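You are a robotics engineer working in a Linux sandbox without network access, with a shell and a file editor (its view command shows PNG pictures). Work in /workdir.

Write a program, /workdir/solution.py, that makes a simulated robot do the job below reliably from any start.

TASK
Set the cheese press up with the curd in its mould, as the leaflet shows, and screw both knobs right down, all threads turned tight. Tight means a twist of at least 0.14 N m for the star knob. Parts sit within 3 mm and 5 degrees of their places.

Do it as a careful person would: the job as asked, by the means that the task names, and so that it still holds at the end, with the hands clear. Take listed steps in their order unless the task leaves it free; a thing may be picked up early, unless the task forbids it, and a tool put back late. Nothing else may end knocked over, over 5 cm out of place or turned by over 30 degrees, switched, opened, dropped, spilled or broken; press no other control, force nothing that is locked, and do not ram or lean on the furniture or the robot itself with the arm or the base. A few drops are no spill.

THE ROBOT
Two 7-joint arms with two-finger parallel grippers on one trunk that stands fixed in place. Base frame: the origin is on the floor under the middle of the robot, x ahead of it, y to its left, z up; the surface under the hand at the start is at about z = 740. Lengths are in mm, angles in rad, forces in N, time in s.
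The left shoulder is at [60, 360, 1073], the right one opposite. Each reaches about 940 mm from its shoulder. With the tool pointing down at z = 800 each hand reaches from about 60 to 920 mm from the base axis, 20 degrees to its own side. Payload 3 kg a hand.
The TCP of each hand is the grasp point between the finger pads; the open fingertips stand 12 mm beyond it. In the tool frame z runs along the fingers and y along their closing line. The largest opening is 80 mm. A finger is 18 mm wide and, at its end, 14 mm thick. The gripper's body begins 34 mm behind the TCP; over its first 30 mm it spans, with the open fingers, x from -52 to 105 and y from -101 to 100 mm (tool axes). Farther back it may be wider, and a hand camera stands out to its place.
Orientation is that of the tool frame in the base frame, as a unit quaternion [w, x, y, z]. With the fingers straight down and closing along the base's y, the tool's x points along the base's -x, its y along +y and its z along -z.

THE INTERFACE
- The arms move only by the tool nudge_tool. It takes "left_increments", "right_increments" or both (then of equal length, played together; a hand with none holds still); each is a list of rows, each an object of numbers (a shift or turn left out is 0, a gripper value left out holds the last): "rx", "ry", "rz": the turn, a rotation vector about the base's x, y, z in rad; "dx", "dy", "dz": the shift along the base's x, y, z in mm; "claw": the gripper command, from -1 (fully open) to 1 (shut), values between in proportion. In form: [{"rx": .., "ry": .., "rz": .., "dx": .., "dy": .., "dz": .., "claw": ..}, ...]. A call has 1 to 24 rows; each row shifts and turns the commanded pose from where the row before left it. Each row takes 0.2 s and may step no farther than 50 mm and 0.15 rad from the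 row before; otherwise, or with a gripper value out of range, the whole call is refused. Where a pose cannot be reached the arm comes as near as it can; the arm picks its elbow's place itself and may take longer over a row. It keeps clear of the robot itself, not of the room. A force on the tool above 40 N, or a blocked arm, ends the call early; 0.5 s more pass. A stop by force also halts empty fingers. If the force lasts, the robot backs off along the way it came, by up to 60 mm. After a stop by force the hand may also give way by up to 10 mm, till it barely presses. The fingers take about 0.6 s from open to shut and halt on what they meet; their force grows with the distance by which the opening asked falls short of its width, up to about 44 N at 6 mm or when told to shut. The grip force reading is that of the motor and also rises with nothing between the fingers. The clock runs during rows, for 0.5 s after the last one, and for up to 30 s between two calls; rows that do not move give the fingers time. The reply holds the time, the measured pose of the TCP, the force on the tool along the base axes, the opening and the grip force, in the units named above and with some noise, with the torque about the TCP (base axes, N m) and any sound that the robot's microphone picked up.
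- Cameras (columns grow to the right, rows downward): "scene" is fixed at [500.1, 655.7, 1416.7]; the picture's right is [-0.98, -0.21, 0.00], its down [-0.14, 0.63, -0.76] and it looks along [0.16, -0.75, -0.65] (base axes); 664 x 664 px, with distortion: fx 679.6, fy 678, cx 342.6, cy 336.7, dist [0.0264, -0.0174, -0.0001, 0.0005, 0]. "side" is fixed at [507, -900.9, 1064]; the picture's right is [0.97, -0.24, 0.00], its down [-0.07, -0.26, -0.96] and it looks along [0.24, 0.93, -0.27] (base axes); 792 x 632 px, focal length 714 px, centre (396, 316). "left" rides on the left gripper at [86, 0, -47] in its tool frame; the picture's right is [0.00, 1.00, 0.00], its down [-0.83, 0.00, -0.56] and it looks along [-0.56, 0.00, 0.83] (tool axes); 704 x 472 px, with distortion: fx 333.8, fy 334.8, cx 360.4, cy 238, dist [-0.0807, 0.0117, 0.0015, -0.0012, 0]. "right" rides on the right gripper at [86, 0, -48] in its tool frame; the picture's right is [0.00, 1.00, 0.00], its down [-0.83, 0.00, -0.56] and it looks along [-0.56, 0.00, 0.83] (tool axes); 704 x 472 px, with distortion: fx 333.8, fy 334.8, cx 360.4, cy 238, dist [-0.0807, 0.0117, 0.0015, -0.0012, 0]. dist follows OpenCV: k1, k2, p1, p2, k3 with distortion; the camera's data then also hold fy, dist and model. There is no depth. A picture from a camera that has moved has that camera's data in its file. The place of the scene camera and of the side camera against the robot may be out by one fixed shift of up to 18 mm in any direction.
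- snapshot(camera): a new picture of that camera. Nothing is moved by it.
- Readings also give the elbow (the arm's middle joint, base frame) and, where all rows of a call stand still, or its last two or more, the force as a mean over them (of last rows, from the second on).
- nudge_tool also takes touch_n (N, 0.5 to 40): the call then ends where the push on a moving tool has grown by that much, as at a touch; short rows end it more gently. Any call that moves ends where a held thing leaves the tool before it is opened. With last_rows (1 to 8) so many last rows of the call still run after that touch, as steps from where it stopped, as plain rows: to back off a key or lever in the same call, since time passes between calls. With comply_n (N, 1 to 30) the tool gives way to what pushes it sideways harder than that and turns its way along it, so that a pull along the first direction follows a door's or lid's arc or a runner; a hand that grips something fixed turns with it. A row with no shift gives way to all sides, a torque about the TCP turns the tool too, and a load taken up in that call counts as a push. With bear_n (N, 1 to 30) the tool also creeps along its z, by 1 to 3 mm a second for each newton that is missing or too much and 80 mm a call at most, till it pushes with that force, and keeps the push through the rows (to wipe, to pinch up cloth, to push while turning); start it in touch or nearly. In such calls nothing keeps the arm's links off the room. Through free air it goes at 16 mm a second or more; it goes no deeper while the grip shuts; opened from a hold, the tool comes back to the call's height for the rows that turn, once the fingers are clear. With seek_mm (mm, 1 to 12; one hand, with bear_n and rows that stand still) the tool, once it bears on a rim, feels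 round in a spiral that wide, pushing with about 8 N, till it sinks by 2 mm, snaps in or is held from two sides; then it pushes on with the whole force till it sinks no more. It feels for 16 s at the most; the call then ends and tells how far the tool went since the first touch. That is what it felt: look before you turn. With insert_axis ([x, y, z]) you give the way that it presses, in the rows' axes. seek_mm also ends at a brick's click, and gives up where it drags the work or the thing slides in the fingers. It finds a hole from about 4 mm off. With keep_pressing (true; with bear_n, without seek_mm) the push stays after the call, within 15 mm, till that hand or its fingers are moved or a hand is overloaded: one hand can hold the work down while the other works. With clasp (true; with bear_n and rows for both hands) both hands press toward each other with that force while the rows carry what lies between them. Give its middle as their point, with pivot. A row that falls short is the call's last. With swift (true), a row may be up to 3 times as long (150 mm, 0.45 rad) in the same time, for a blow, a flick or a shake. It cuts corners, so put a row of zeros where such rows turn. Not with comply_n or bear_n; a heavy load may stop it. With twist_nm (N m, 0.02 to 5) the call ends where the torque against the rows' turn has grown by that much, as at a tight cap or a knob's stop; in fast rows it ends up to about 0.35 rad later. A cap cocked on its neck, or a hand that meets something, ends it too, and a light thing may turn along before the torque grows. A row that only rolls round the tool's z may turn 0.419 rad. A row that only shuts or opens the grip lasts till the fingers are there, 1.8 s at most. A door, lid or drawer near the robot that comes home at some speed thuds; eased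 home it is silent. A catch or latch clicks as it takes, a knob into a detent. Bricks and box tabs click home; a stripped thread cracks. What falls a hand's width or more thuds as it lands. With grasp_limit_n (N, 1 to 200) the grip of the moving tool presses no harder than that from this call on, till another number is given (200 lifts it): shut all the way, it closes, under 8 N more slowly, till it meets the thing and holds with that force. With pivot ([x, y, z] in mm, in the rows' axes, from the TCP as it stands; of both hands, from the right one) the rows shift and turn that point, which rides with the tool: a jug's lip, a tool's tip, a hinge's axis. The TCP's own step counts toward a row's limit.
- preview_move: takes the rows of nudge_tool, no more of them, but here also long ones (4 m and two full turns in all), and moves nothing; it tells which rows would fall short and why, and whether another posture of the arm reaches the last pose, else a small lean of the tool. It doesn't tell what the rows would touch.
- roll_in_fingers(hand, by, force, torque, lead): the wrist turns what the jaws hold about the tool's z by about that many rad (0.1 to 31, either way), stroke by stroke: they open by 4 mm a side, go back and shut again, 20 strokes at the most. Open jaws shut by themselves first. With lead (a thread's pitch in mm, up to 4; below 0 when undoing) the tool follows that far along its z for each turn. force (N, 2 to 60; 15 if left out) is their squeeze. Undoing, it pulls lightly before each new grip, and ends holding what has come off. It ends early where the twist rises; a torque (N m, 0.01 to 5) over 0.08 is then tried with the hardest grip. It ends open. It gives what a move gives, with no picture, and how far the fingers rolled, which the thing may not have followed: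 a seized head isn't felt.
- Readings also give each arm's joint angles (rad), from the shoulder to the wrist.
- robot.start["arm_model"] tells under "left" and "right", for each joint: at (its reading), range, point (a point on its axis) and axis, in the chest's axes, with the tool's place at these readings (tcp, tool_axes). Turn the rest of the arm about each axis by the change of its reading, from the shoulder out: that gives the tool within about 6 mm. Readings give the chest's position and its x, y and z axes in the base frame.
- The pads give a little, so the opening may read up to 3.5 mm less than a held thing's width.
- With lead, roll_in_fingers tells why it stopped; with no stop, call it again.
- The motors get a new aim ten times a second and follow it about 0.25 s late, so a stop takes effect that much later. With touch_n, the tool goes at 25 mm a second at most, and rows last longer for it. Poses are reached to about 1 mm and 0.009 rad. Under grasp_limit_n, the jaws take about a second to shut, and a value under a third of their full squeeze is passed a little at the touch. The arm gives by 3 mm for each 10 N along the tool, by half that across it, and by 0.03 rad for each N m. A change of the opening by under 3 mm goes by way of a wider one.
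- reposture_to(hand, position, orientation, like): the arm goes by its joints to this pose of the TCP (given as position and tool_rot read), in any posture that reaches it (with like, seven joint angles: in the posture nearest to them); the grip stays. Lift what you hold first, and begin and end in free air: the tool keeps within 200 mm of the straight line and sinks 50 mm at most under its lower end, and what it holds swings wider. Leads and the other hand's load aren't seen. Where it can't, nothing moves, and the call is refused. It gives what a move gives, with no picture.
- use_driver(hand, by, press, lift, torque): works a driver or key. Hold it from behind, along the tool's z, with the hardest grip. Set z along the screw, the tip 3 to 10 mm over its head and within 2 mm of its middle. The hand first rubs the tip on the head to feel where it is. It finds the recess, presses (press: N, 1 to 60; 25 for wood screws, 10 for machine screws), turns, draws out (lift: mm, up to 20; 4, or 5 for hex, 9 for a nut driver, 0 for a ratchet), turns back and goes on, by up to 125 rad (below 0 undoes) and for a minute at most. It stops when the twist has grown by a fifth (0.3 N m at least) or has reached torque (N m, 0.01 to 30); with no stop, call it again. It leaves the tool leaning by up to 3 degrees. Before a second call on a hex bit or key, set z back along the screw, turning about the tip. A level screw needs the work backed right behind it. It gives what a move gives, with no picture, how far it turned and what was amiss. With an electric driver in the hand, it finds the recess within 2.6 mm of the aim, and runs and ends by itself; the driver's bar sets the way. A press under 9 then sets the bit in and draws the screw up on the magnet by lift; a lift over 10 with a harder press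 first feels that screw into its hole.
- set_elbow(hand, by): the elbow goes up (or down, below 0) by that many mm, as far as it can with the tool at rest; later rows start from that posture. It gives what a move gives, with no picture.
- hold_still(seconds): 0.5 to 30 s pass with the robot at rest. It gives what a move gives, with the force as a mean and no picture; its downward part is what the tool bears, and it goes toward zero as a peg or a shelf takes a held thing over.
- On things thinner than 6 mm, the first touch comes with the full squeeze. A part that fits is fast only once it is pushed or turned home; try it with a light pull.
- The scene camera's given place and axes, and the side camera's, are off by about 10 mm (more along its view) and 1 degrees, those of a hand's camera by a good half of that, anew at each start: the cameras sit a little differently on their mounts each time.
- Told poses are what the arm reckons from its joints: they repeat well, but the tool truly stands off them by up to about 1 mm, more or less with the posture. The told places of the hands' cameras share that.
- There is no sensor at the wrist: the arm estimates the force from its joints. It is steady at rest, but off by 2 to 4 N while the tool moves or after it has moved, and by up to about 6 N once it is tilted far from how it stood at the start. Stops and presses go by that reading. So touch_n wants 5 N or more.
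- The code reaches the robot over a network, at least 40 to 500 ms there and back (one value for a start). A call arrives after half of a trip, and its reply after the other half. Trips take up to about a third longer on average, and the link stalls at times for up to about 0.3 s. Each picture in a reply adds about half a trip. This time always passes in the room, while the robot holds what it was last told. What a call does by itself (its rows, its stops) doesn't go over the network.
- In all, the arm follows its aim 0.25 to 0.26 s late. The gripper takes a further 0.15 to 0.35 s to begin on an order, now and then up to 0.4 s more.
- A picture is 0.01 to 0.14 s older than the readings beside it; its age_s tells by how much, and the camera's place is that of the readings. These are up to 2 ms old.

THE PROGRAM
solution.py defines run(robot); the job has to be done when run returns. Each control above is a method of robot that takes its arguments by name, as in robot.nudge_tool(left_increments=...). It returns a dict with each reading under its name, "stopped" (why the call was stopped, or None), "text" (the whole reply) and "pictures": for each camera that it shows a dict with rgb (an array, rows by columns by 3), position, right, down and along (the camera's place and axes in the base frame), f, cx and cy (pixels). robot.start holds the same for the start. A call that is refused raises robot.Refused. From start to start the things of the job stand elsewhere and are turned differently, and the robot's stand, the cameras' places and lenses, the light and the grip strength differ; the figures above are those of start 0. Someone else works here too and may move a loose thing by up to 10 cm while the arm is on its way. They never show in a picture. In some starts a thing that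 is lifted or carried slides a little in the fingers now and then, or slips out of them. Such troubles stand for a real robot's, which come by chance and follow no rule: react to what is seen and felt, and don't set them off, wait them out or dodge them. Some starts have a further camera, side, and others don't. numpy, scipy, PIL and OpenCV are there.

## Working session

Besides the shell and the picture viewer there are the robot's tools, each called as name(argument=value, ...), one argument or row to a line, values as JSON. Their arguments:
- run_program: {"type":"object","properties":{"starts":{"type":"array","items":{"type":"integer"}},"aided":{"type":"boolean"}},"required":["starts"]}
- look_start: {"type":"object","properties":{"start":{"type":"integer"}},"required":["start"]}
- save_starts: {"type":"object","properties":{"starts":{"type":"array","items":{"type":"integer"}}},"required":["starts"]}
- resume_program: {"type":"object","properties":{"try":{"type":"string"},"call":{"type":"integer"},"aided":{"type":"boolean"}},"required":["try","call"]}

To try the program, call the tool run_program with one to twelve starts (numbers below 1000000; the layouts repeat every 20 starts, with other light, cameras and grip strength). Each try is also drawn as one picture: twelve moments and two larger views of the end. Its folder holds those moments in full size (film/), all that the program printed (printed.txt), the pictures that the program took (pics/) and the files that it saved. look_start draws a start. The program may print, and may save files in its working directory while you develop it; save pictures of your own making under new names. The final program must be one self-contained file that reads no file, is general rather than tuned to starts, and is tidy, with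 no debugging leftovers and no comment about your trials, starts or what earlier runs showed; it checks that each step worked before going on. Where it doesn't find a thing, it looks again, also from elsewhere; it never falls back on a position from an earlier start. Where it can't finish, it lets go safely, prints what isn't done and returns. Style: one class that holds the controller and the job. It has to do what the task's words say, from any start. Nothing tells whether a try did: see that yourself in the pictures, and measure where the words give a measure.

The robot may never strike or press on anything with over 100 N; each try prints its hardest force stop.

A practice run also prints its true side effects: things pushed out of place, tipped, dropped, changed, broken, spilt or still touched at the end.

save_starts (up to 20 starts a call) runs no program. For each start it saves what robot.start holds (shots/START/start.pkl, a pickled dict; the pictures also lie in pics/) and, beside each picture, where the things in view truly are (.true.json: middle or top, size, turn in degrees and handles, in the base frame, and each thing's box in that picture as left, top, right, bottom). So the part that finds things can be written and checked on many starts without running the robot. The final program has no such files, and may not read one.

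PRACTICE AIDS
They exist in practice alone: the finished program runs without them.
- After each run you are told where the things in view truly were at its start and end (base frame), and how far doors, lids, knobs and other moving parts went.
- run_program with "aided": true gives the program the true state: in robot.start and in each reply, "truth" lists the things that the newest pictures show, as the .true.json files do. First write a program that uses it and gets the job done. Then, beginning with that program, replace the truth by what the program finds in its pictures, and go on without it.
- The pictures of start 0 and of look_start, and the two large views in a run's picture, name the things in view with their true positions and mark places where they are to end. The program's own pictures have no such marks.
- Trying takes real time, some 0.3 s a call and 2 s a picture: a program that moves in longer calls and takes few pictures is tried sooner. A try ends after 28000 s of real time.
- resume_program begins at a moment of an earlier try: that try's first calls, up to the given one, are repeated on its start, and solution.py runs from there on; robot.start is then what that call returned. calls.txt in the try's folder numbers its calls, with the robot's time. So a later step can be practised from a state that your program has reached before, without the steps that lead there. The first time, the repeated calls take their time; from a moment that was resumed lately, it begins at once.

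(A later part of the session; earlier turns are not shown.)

```bash
cd /workdir; cat src/f_job.py
```

```text
# ---------------------------------------------------------------- the controller and the job

# Each part, with the rod that it goes on, in the leaflet's order.
STEPS = [("tray", 0), ("mould", 0), ("curd", 0), ("follower", 0), ("pusher", 0), ("oak bar", 0),
         *[("spring", x) for x in RODS], ("red bar", 0), *[("collar", x) for x in RODS], *[("knob", x) for x in RODS]]
# Where the left hand's camera stands to look over the table, its heading and its lean; the right one's are mirrored.
LOOKOUTS = [((590, 10, 1090), 0.35, 0.3), ((600, 230, 1090), -0.6, 0.3), ((730, 300, 1040), 0.0, 0.12),
            ((600, 460, 1090), 0.0, 0.3)]
OTHER_LOOKOUTS = [(0, 0, 0), (45, 70, 0), (-45, -50, -20)]
PARKING = (490, 540, 1040)
LEGS_PER_STEP = 30
AWKWARD = 24
KNOB_GRIP, TIGHT = 20, 0.22


def rows_through(poses, step, swing=0.14):
    """The rows that lead through these poses, none longer than step or turning more than swing."""
    rows = []
    for start, end in zip(poses, poses[1:]):
        change = difference(start, end)
        count = math.ceil(max(np.linalg.norm(change[:3]) / step, np.linalg.norm(change[3:]) / swing, 0.1))
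        rows += [dict(zip(("dx", "dy", "dz", "rx", "ry", "rz"), map(float, change / count)))] * count
    return rows


class CheesePress:
    """Drives the two arms and does the job, leg by leg. A leg that goes wrong raises RuntimeError,
    and the next one is chosen from how things then stand."""

    def __init__(self, robot):
        self.robot, self.reading = robot, robot.start
        self.mounts, self.table_colours = {}, {}
        self.things, self.fitted, self.tightened, self.snags = [], [], [], []
        self.base = self.bare = self.held = self.busy = None
        self.lookouts, self.legs = itertools.cycle(OTHER_LOOKOUTS), collections.Counter()

    # ---- moving

    def tool(self, hand):
        w, *vector = self.reading[hand + "_tool_rot"]
        pose = shift(*self.reading[hand + "_position"])
        pose[:3, :3] = Rotation.from_quat([*vector, w]).as_matrix()
        return pose

    def width(self, hand):
        return self.reading[hand + "_grip_width"]

    def at(self, hand, goal):
        miss = difference(self.tool(hand), goal)
        return np.linalg.norm(miss[:3]) < 5 and np.linalg.norm(miss[3:]) < 0.04

    def play(self, hand, rows, **options):
        """Plays the rows and tells whether they ran to their end."""
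        for first in range(0, len(rows), 24):
            self.reading = self.robot.nudge_tool(**{hand + "_increments": rows[first:first + 24]}, **options)
            if self.reading["stopped"]:
                return False
        return True

    def move(self, hand, *poses, step=30.0):
        if not self.play(hand, rows_through([self.tool(hand), *poses], step)):
            raise RuntimeError(f"the {hand} arm was stopped: {self.reading['stopped']}")

    def feel(self, hand, *poses, step=5.0, force=8.0):
        """Moves slowly, stops at a touch, and tells whether the way was free."""
        return self.play(hand, rows_through([self.tool(hand), *poses], step, 0.05), touch_n=force)

    def creep(self, hand, *poses):
        if not (self.feel(hand, *poses, step=10.0) and self.at(hand, poses[-1])):
            self.snags.append(poses[-1])
            raise RuntimeError(f"the {hand} hand did not get through: {self.reading['stopped'] or 'it fell short'}")

    def descend(self, hand, goal):
        """Lines up over the goal and comes straight down to it."""
        self.creep(hand, *straight_up(hand, goal, max(0, (self.tool(hand) - goal)[2, 3]))[::-1])

    def rise(self, hand, height):
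        self.move(hand, *straight_up(hand, self.tool(hand), height)[1:], step=8)

    def open_to(self, hand, opening):
        self.play(hand, [{"claw": float(np.clip(1 - opening / 40, -1, 1))}])

    def shut(self, hand, force):
        self.play(hand, [{"claw": 1.0}], grasp_limit_n=force)
        if force < 8:  # So light a grip builds up slowly.
            self.reading = self.robot.hold_still(seconds=3)

    def straighten(self, hand, goal, leeway):
        """Brings the arm back to the posture that the plans count on, if it has strayed from it."""
        angles = joint_angles(hand, goal)
        if abs(self.reading[hand + "_joint angles"][6] - angles[6]) > leeway or not self.at(hand, goal):
            *vector, w = Rotation.from_matrix(goal[:3, :3]).as_quat().tolist()
            with contextlib.suppress(self.robot.Refused):
                self.reading = self.robot.reposture_to(hand=hand, position=goal[:3, 3].tolist(),
                                                       orientation=[w, *vector], like=angles)
        if not self.at(hand, goal):
            self.snags.append(goal)
            raise RuntimeError(f"the {hand} arm fell short")

    def others(self, *parts):
        return [thing for thing in self.things if not any(thing is part for part in parts)]

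    def scene(self, *without):
        """The scene in which to carry a plan out: with a little more slack than it was made with."""
        return relief(self.others(*without), self.snags, 2.5)

    def travel(self, hand, goal, high=False):
        """Goes clear of everything to a pose straight over the goal, with the other arm out of the way.
        It keeps over the height of the loose parts or, if high, of the rods, wherever they may be."""
        if self.busy not in (None, hand):
            self.park(self.busy)
        self.busy, part, load = hand, None, None
        if self.held and self.held.hand == hand:
            part, skin = self.held.part, SHAPES[self.held.part.kind].skin
            load = carry(self.held.grip, skin[::len(skin) // 400 + 1])
        loose = [SHAPES[thing.kind].height for thing in self.others(part, *self.fitted) if thing.kind in PARTS]
        floor = TABLE + 28 + max([ROD_TOP if high else 30, *loose])
        tools = route(self.scene(part), hand, self.tool(hand), goal, self.width(hand), load, floor)
        self.move(hand, *straight_up(hand, self.tool(hand), (tools[0] - self.tool(hand))[2, 3])[1:])
        self.straighten(hand, self.tool(hand), 0.5)
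        self.move(hand, *tools[2:-1:2], tools[-1])
        self.straighten(hand, tools[-1], 0.15)

    def park(self, hand):
        self.travel(hand, shift(*PARKING * np.array([1, SIDES[hand], 1])) @ DOWN, high=True)
        self.busy = None

    # ---- looking

    def look(self, hand):
        """A view; if the hand holds a part that shows in it, also a new measure of how that sits in the fingers."""
        self.reading = self.robot.hold_still(seconds=0.5)
        held = self.held if self.held and self.held.hand == hand else None
        picture = self.robot.snapshot(camera=hand)["pictures"][hand]
        view = make_view(hand, picture, self.reading[hand + "_position"], self.width(hand) + bool(held))
        if hand in self.mounts:
            view.camera, view.table = view.tool @ self.mounts[hand], self.table_colours[hand]
        if held:
            grip, share = fit_held(view, held.part.kind, held.grip)
            if share > 0.35:
                held.grip, view.load = grip, [Record(kind=held.part.kind, pose=view.tool @ grip)]
        return view

    def sweep_table(self, hand, offset):
        """Pictures of that hand's half of the table."""
        views, side = [], SIDES[hand]
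        for place, yaw, lean in LOOKOUTS:
            axes = turn(side * yaw * Z) @ turn(lean * Y) @ DOWN
            self.travel(hand, shift(*np.add(place, offset) * (1, side, 1)) @ axes @ shift(*-CAMERA_MOUNT[:3, 3]), True)
            if not self.held and self.width(hand) < 75:
                self.open_to(hand, 80)
            views.append(self.look(hand))
        return views

    def survey(self):
        """Finds every thing, and how the cameras sit on the hands."""
        views, things, offset = [], [], next(self.lookouts)
        self.park("right")
        for hand in SIDES:
            own = self.sweep_table(hand, offset)
            mount = mount_from_pads(own)
            for view in own:
                view.camera = view.tool @ mount
            self.mounts[hand], self.table_colours[hand] = mount, table_colour(own)
            for view in own:
                view.table = self.table_colours[hand]
            views += own
        for kind in (*GROUNDS, "leaflet", *PARTS):
            things += detect(kind, views, PARTS.get(kind, 1), things)
        if not any(thing.kind == "base" and sure(thing) for thing in things):
            raise RuntimeError("the base is nowhere to be seen")
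        self.things, self.base = things, things[0]
        face_pins(self.base, views)
        self.mounts = adjust(views, self.mounts, [t for t in things if t.kind != "leaflet" and t.share > 0.5])
        for view in views:
            view.camera = view.tool @ self.mounts[view.hand]
        self.bare = bare_ground(views, things)

    def close_up(self, part):
        """Pictures of a part from nearby, from two sides."""
        hand, views = "left" if part.pose[1, 3] > 0 else "right", []
        x, y, _ = part.pose[:3, 3] - SHOULDERS[hand]
        for yaw in (-0.7, 0.7):
            self.travel(hand, shift(*part.pose[:2, 3], TABLE + 120) @ turn((math.atan2(y, x) + yaw) * Z) @ DOWN)
            views.append(self.look(hand))
        return views

    def search(self, kind, others):
        """Looks over the table for a thing of that kind, apart from the others; first with the hand that is out.
        A part must also show from nearby."""
        views, found, offset = [], [], next(self.lookouts)
        for hand, least, most in zip(sorted(SIDES, key=lambda hand: hand != self.busy), (0.52, 0.33), (2, 4)):
            views += self.sweep_table(hand, offset)
            for guess in [thing for thing in detect_anyhow(kind, views, others) if thing.share > least][:most]:
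                found += filter(sure, [confirm(guess, self.close_up(guess), others) if kind in PARTS else guess])
                if found and found[-1].share > 0.55:
                    return found[-1]
        if not found:
            raise RuntimeError(f"the {kind} is nowhere to be seen")
        return max(found, key=lambda thing: thing.share)

    def forget(self, part):
        """Gives up the place of a part that is not there, so that it is looked for anew."""
        self.things = self.others(part)
        self.fitted = [thing for thing in self.fitted if thing is not part]
        raise RuntimeError(f"the {part.kind} is not where it was")

    def support(self, kind):
        return next(thing for thing in (self.base, *self.fitted) if thing.kind == HANDLING[kind].support)

    def seat(self, kind, x):
        """The pose of a part at home in the press."""
        support = self.support(kind)
        under = HANDLING[support.kind].seat if support is not self.base else 0
        return shift(*carry(support.pose, (x, 0, HANDLING[kind].seat - under))) @ turn(heading(self.base.pose) * Z)

    def shift_press(self, pose):
        """Takes a new pose for the base, and carries the fitted parts along."""
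        change = shift(*pose[:3, 3]) @ turn(heading(pose) * Z) @ inverse(self.base.pose)
        for thing in (self.base, *self.fitted):
            thing.pose = change @ thing.pose

    def sight_base(self, views):
        """Measures where the base stands. If it is not near its place, it is looked for, and the leg ends."""
        if not in_sight(views, self.base, self.fitted):
            return
        pose, share = fit_standing(views, "base", self.base.pose, self.fitted, [1.5, 1.5, 0.7, 0.001, 0.001, 0.01])
        if share < 0.55:
            wider = fit_standing(views, "base", pose, self.fitted, [6, 6, 0.7, 0.001, 0.001, 0.08], 30, 0.7)
            pose, share = wider if wider[1] > share + 0.08 else (pose, share)
        if share < 0.35:
            pose = self.search("base", []).pose
            self.shift_press(max((pose, pose @ turn(math.pi * Z)), key=lambda one: one[:3, 0] @ self.base.pose[:3, 0]))
            raise RuntimeError("the base was not where it had been")
        self.shift_press(pose)

    def sight_seat(self, views, kind, x):
        """Measures where the press stands, and then the very thing that the part goes into or over."""
        self.sight_base(views)
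        support = self.support(kind)
        if HANDLING[kind].entry == ROD_TOP:
            self.shift_press(fit_rod_tops(views, self.base.pose, [x] if x else RODS)[0])
        elif support is not self.base:
            support.pose = fit_standing(views, support.kind, support.pose, [self.base, *self.fitted[:-2]],
                                        [1, 1, 0.5, 0.001, 0.001, 0.01 * (support.kind == "tray")], 1)[0]

    # ---- taking parts

    def holding(self):
        width, squash = self.width(self.held.hand), 14 if self.held.part.kind == "curd" else 5.5
        return width > 0.4 and -squash < width - self.held.width < 3.5

    def approach(self, part, plan):
        """Comes down over a part and looks at it twice on the way.
        Gives the planned tool pose, set right by those looks, or None if the part lies too differently."""
        hand, planned, views = plan.hand, part.pose, []
        self.travel(hand, raised(plan.tool, 75))
        self.open_to(hand, plan.opening)
        for height in (75, 42):
            self.descend(hand, raised(part.pose @ inverse(planned) @ plan.tool, height))
            views.append(self.look(hand))
            found = settle(part.kind, part.pose, views, self.others(part))
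            if found.share < 0.42 or fit_standing(views[-1:], part.kind, found.pose, [self.base], np.zeros(6), 1)[1] < 0.3:
                self.forget(part)
            part.pose = found.pose
            if np.abs(difference(planned, part.pose) / (5, 5, 4, 0.1, 0.1, 0.3)).max() > 1:
                return None
        return part.pose @ inverse(planned) @ plan.tool

    def take(self, part, plan):
        hand, tool = plan.hand, self.approach(part, plan)
        if tool is None:
            return
        self.creep(hand, raised(tool, 38), tool)
        frame, local = clasped(part.kind, inverse(self.tool(hand)) @ part.pose)
        self.shut(hand, HANDLING[part.kind].force)
        self.held = Record(hand=hand, part=part, grip=frame @ local, width=plan.width or HANDLING[part.kind].width,
                           taken=tool, spot=plan.spot, stance=plan.stance, tries=0)
        if not self.holding():
            self.held = None
            self.open_to(hand, plan.opening)
            self.snags.append(tool)
            raise RuntimeError(f"the fingers missed the {part.kind}")
        self.rise(hand, 25)
        self.look(hand)

    def drag(self, bar, plan):
        """Presses on a bar with the fingertips and draws it along."""
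        hand, tool = plan.hand, self.approach(bar, plan)
        if tool is None:
            return
        self.creep(hand, raised(tool, 10))
        self.feel(hand, raised(tool, -6), step=2.0, force=6.0)
        self.play(hand, rows_through([change @ tool for change in plan.path], 4.5), bear_n=8, insert_axis=[0, 0, -1])
        there = shift(*(self.tool(hand) - tool)[:2, 3]) @ bar.pose
        bar.pose = resting(bar.kind, way_of(bar.kind, there), there, self.things, (0, 0))
        self.rise(hand, 40)

    def tow(self, plan):
        """Lifts one end of the press a little by its rod, and draws it along."""
        hand, grip = plan.hand, inverse(self.base.pose) @ plan.tool
        self.travel(hand, raised(plan.tool, 40))
        self.open_to(hand, plan.opening)
        self.descend(hand, raised(plan.tool, 40))
        self.sight_seat([self.look(hand)], "knob", plan.x)
        tool = self.base.pose @ grip
        self.descend(hand, tool)
        self.shut(hand, 200)
        lifted = shift(*carry(turn(heading(self.base.pose) * Z), (-math.copysign(5, plan.x), 0, 10))) @ tool
        if self.width(hand) > 4:
            self.play(hand, rows_through([tool, *[change @ lifted for change in plan.path], plan.path[-1] @ tool], 5.5))
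        made = min(plan.path, key=lambda change: np.linalg.norm((change @ tool - self.tool(hand))[:2, 3]))
        self.shift_press(made @ self.base.pose)
        self.open_to(hand, plan.opening)
        self.rise(hand, 45)
        self.sight_base([self.look(hand)])

    def make_room(self, part, x):
        """Draws a bar into reach, or the press to a handier place. Tells whether there was a way to."""
        others, press = self.others(part), [self.base, *self.fitted]
        if part.kind.endswith("bar") and (plan := plan_drag(part, others, self.bare, self.snags)):
            self.drag(part, plan)
        elif plan := plan_tow(press, RODS[len(self.tightened):], part, self.seat(part.kind, x),
                              self.others(part, *press), self.bare, self.snags):
            self.tow(plan)
        return plan is not None

    def reach_for(self, part, x, plan, cost):
        """Takes a part by this plan or, where the cost is high, does something that lowers it."""
        if cost > AWKWARD and self.make_room(part, x):
            return
        loose = [thing for thing in self.others(part, *self.fitted) if thing.kind in PARTS]
        if np.isfinite(cost):
            self.take(part, plan)
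        elif plan := plan_clearing(loose, [self.base.pose, part.pose], self.things, self.bare, self.snags):
            self.take(plan.part, plan)
        else:
            self.forget(part)

    def fetch(self, kind, x):
        """Takes a part of that kind, or does what is needed before it can be taken."""
        seat = self.seat(kind, x)
        part = min((thing for thing in self.others(*self.fitted) if thing.kind == kind), default=None,
                   key=lambda thing: np.linalg.norm((thing.pose - seat)[:2, 3]))
        if part is None:
            self.things.append(self.search(kind, self.things))
            return
        if way_of(kind, part.pose).tip:
            plan = plan_righting(part, self.others(part), self.bare, self.snags)
        else:
            plan = plan_move(part, seat, self.others(part), self.bare, self.snags)
        costs = [plan_strokes(relief(self.things), self.base.pose @ shift(rod, 0, KNOB_DOWN)).cost
                 for rod in RODS[len(self.tightened):] if kind == "knob"]
        self.reach_for(part, x, plan, max([plan.cost, *costs]))

    def stranded(self):
        """A small part that will be out of reach behind the press once the oak bar is on; None if there is none."""
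        fixed = [thing for thing in self.things if thing.kind not in PARTS]
        fixed.append(Record(kind="oak bar", pose=self.seat("oak bar", 0)))
        return next((part for part in self.things if PARTS.get(part.kind) == 2 and pick_cost(part, fixed, ()) == math.inf), None)

    def gather(self, part):
        plan = plan_clearing([part], [self.base.pose, part.pose], self.things, self.bare, self.snags)
        self.reach_for(part, RODS[0], plan, plan.cost if plan else math.inf)

    # ---- leaving parts

    def let_go(self, gap):
        held, self.held = self.held, None
        held.part.pose = self.tool(held.hand) @ held.grip
        self.open_to(held.hand, held.width + gap)

    def put_aside(self):
        """Sets the held part down: on the spot chosen for it, or else on the handiest free one."""
        held, hand, part = self.held, self.held.hand, self.held.part
        scene, spots = self.scene(part), [held.spot]
        if held.spot is None:
            spots = free_spots(scene, part.kind, self.others(part), self.bare)
            spots = sorted(spots, key=lambda spot: np.linalg.norm((spot - self.tool(hand))[:2, 3]))[:300:3]
        held.spot = None
        ways = [set_downs(scene, hand, part.kind, spot, held.stance @ inverse(held.grip)[None], held.width) for spot in spots]
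        way = min(ways, key=lambda way: way.costs[0], default=None)
        if way is None or not np.isfinite(way.costs[0]):
            raise RuntimeError(f"there is no place to put the {part.kind}")
        spot = way.tools[0] @ held.grip
        self.travel(hand, raised(way.tools[0], 30))
        self.descend(hand, raised(way.tools[0], 22))
        self.look(hand)
        self.feel(hand, raised(spot @ inverse(held.grip), way.rises[0] + 0.5), step=3.0, force=6.0)
        self.let_go(12)
        if held.stance[2, 2] < 0.999:  # It tips over by itself, and is looked for anew.
            self.things = self.others(part)
            self.reading = self.robot.hold_still(seconds=1)
        self.rise(hand, 35)

    def insert(self, x, way):
        """Brings the held part over its place, lines it up by sight and lowers it home."""
        held, hand, kind, views = self.held, self.held.hand, self.held.part.kind, []
        how, spin = HANDLING[kind], inverse(self.seat(kind, x)) @ way.tools[0] @ held.grip
        top = max(how.entry, how.seat + way.rises[0])

        def over(height, aside=(0, 0)):
            tool = raised(self.seat(kind, x) @ spin @ inverse(held.grip), height - how.seat)
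            return nudged(tool, np.r_[aside @ unit(tool[:3, :2].T * (1, 1, 0)), 0, 0, 0])

        def over_now():
            return how.seat + (self.tool(hand) - over(how.seat))[2, 3]

        def sight():
            views.append(self.look(hand))
            if not views[-1].load:
                raise RuntimeError(f"the {kind} does not show in the fingers")
            self.sight_seat(views[-3:], kind, x)

        for aside in ((20, 55), (20, -55)) if kind.endswith("bar") else [(0, 0)]:
            self.travel(hand, over(top + 35, aside))
            sight()
        for height in (top + 45, top + 9) if over_now() > top + 70 else [top + 9]:
            self.descend(hand, over(height))
            sight()
        for aside in (0, 0, 1.5, -1.5, 3, -3):
            needed = rises(self.scene(held.part), hand, over(how.seat)[None], how.width + 7)[1, 0]
            goal = how.seat + np.clip(needed, 0.3 if kind in ("tray", "mould", "knob") else 1.2, way.rises[0] + 3)
            self.creep(hand, over(top + 4, (aside, 0)))
            if self.feel(hand, over(max(goal, how.entry - 8), (aside, 0)), step=2.0, force=6.0) and goal < how.entry - 8:
                self.feel(hand, over(goal), step=4.0, force=12.0)
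            if over_now() < min(goal + 3, how.entry - 3):
                return
            self.rise(hand, top + 8 - over_now())
            views.clear()
            sight()
        raise RuntimeError(f"the {kind} does not go in")

    def check_seated(self, hand, x, home):
        """Backs off and looks whether the newest part rests on its seat, at that height over the base's underside."""
        *around, part = self.base, *self.fitted
        kind, views, how = part.kind, [], HANDLING[part.kind]
        spread = np.array([1, 1, 1.5, 0.01, 0.01, 0 if kind in ROUND else 0.15 if kind == "knob" else 0.02])
        part.pose = shift(*self.seat(kind, x)[:2, 3], self.base.pose[2, 3] + home) @ turn(heading(part.pose) * Z)
        for _ in range(2):
            self.rise(hand, 35)
            views.append(self.look(hand))
            self.sight_base(views)
            pose, share = fit_standing(views, kind, part.pose, around, spread)
            for height in steps(0, how.entry - home, 5) if share < 0.62 else ():
                other = fit_standing(views, kind, raised(part.pose, height), around, spread * (2, 2, 2, 6, 6, 2), 6)
                pose, share = other if other[1] > share + 0.08 else (pose, share)
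            miss = difference(part.pose, pose)
            if share > 0.4 and np.abs(miss[:5] / (3, 3, 4 if kind == "spring" else 3, 0.08, 0.08)).max() < 1:
                part.pose = pose
                return
        if share < 0.4:
            self.forget(part)
        self.fitted.pop().pose = pose
        raise RuntimeError(f"the {kind} is not down on its seat")

    def place(self, kind, x):
        """Fits the held part, or puts it aside to be taken anew."""
        held, hand, part, seat = self.held, self.held.hand, self.held.part, self.seat(kind, x)
        self.reading, held.tries = self.robot.hold_still(seconds=0.5), held.tries + 1
        if self.holding():
            due = part.kind == kind and held.spot is None and held.tries < 3
            way = due and seatings(self.scene(part), hand, kind, seat, inverse(held.grip)[None])
            if not (due and np.isfinite(way.costs[0])):
                self.put_aside()
                return
            self.insert(x, way)
        else:
            self.snags.append(held.taken)
        self.let_go(7)
        if part.kind != kind or np.linalg.norm((part.pose - self.seat(kind, x))[:2, 3]) > 15:
            self.forget(part)
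        self.fitted.append(part)
        self.check_seated(hand, x, HANDLING[kind].seat)

    def sight_knob(self, view, knob):
        """Measures how a knob stands on its rod, and tells whether it shows there."""
        pose, share = fit_standing([view], "knob", knob.pose, [self.base], [1, 1, 0.4, 0.002, 0.002, 0.15])
        if share > 0.4:
            knob.pose = shift(*pose[:3, 3]) @ turn(heading(pose) * Z)
        return share > 0.4

    def stroke(self, hand, knob, angle):
        """Grips a knob, turns it down by that angle or until it resists, and lets go.
        Gives how far it went and whether it resisted."""
        start, axis = self.tool(hand), shift(*knob.pose[:3, 3])
        self.shut(hand, KNOB_GRIP)
        tools = [axis @ shift(z=-part * (PITCH / (2 * math.pi) + 0.7 / angle)) @ turn(-part * Z) @ inverse(axis) @ start
                 for part in steps(0, angle, 0.14)]
        gripped = self.width(hand) > 30
        if gripped:
            self.play(hand, rows_through(tools, 20, 0.149), twist_nm=TIGHT)
        resisted, turned = "torque" in (self.reading["stopped"] or ""), -heading(self.tool(hand) @ inverse(start))
        gripped = gripped and self.width(hand) > 30
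        self.open_to(hand, 48)
        if not gripped:
            raise RuntimeError("the fingers lost the knob")
        knob.pose = raised(knob.pose, -PITCH * turned / (2 * math.pi)) @ turn(-turned * Z)
        return turned, resisted

    def screw_down(self, knob, x):
        """Turns a knob down its rod, stroke by stroke, until it has resisted twice at the same place."""
        plan = plan_strokes(self.scene(knob), self.base.pose @ shift(x, 0, KNOB_DOWN))
        if not np.isfinite(plan.cost):
            raise RuntimeError("there is no way to turn the knob")
        hand, since_stop = plan.hand, math.inf

        def hold(angle):
            return shift(*knob.pose[:3, 3]) @ turn(angle * Z) @ plan.grip

        def on_lobes(highest):
            return highest - (highest - heading(knob.pose)) % LOBE

        self.travel(hand, raised(hold(on_lobes(plan.high + 0.1)), 40))
        self.open_to(hand, 48)
        self.descend(hand, raised(hold(on_lobes(plan.high + 0.1)), 35))
        view = self.look(hand)
        self.sight_base([view])
        if not self.sight_knob(view, knob):
            self.forget(knob)
        angle = on_lobes(plan.high + 0.1)
        self.descend(hand, hold(angle))
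        for _ in range(int(10 * 2 * math.pi / (plan.high - plan.low))):
            if not self.sight_knob(self.look(hand), knob):
                raise RuntimeError("the knob does not show between the fingers")
            angle = on_lobes(angle + LOBE / 2)
            if np.abs(difference(self.tool(hand), hold(angle)) / (1, 1, 1, 0.02, 0.02, 0.06)).max() > 1:
                self.move(hand, hold(angle))
            turned, resisted = self.stroke(hand, knob, max(angle - plan.low, 0.8))
            if resisted and since_stop + turned < 1:
                self.check_seated(hand, x, KNOB_DOWN)
                self.tightened.append(knob)
                return
            since_stop = 0 if resisted else since_stop + turned
            way_back = steps(angle - turned, on_lobes(plan.high + 0.1), 0.14)
            self.move(hand, *map(hold, way_back[1:]))
            angle = way_back[-1]
        raise RuntimeError("the knob does not get tight")

    # ---- the job

    def next_leg(self):
        if self.base is None:
            self.survey()
        elif sum(part.kind == "knob" for part in self.fitted) > len(self.tightened):
            self.screw_down(self.fitted[-1], RODS[len(self.tightened)])
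        elif self.held:
            self.place(*STEPS[len(self.fitted)])
        elif not self.fitted and self.legs[0, 0] < LEGS_PER_STEP / 2 and (part := self.stranded()):
            self.gather(part)
        else:
            self.fetch(*STEPS[len(self.fitted)])

    def clear_away(self):
        if self.held and self.holding():
            self.put_aside()
        self.held = None
        if self.busy:
            self.park(self.busy)

    def attempt(self, leg):
        try:
            leg()
        except (RuntimeError, self.robot.Refused) as trouble:
            print("Setback:", trouble)

    def run(self):
        while len(self.tightened) < len(RODS) and max(self.legs.values(), default=0) < LEGS_PER_STEP:
            self.legs[len(self.fitted), len(self.tightened)] += 1
            self.attempt(self.next_leg)
        for _ in range(3):
            self.attempt(self.clear_away)
        undone = [f"fit the {kind}" for kind, _ in STEPS[len(self.fitted):]]
        undone += ["screw a knob down"] * (len(RODS) - len(self.tightened))
        print("Not done: " + ", ".join(undone) if undone else "The press is set up and both knobs are tight.")


def run(robot):
    CheesePress(robot).run()
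```

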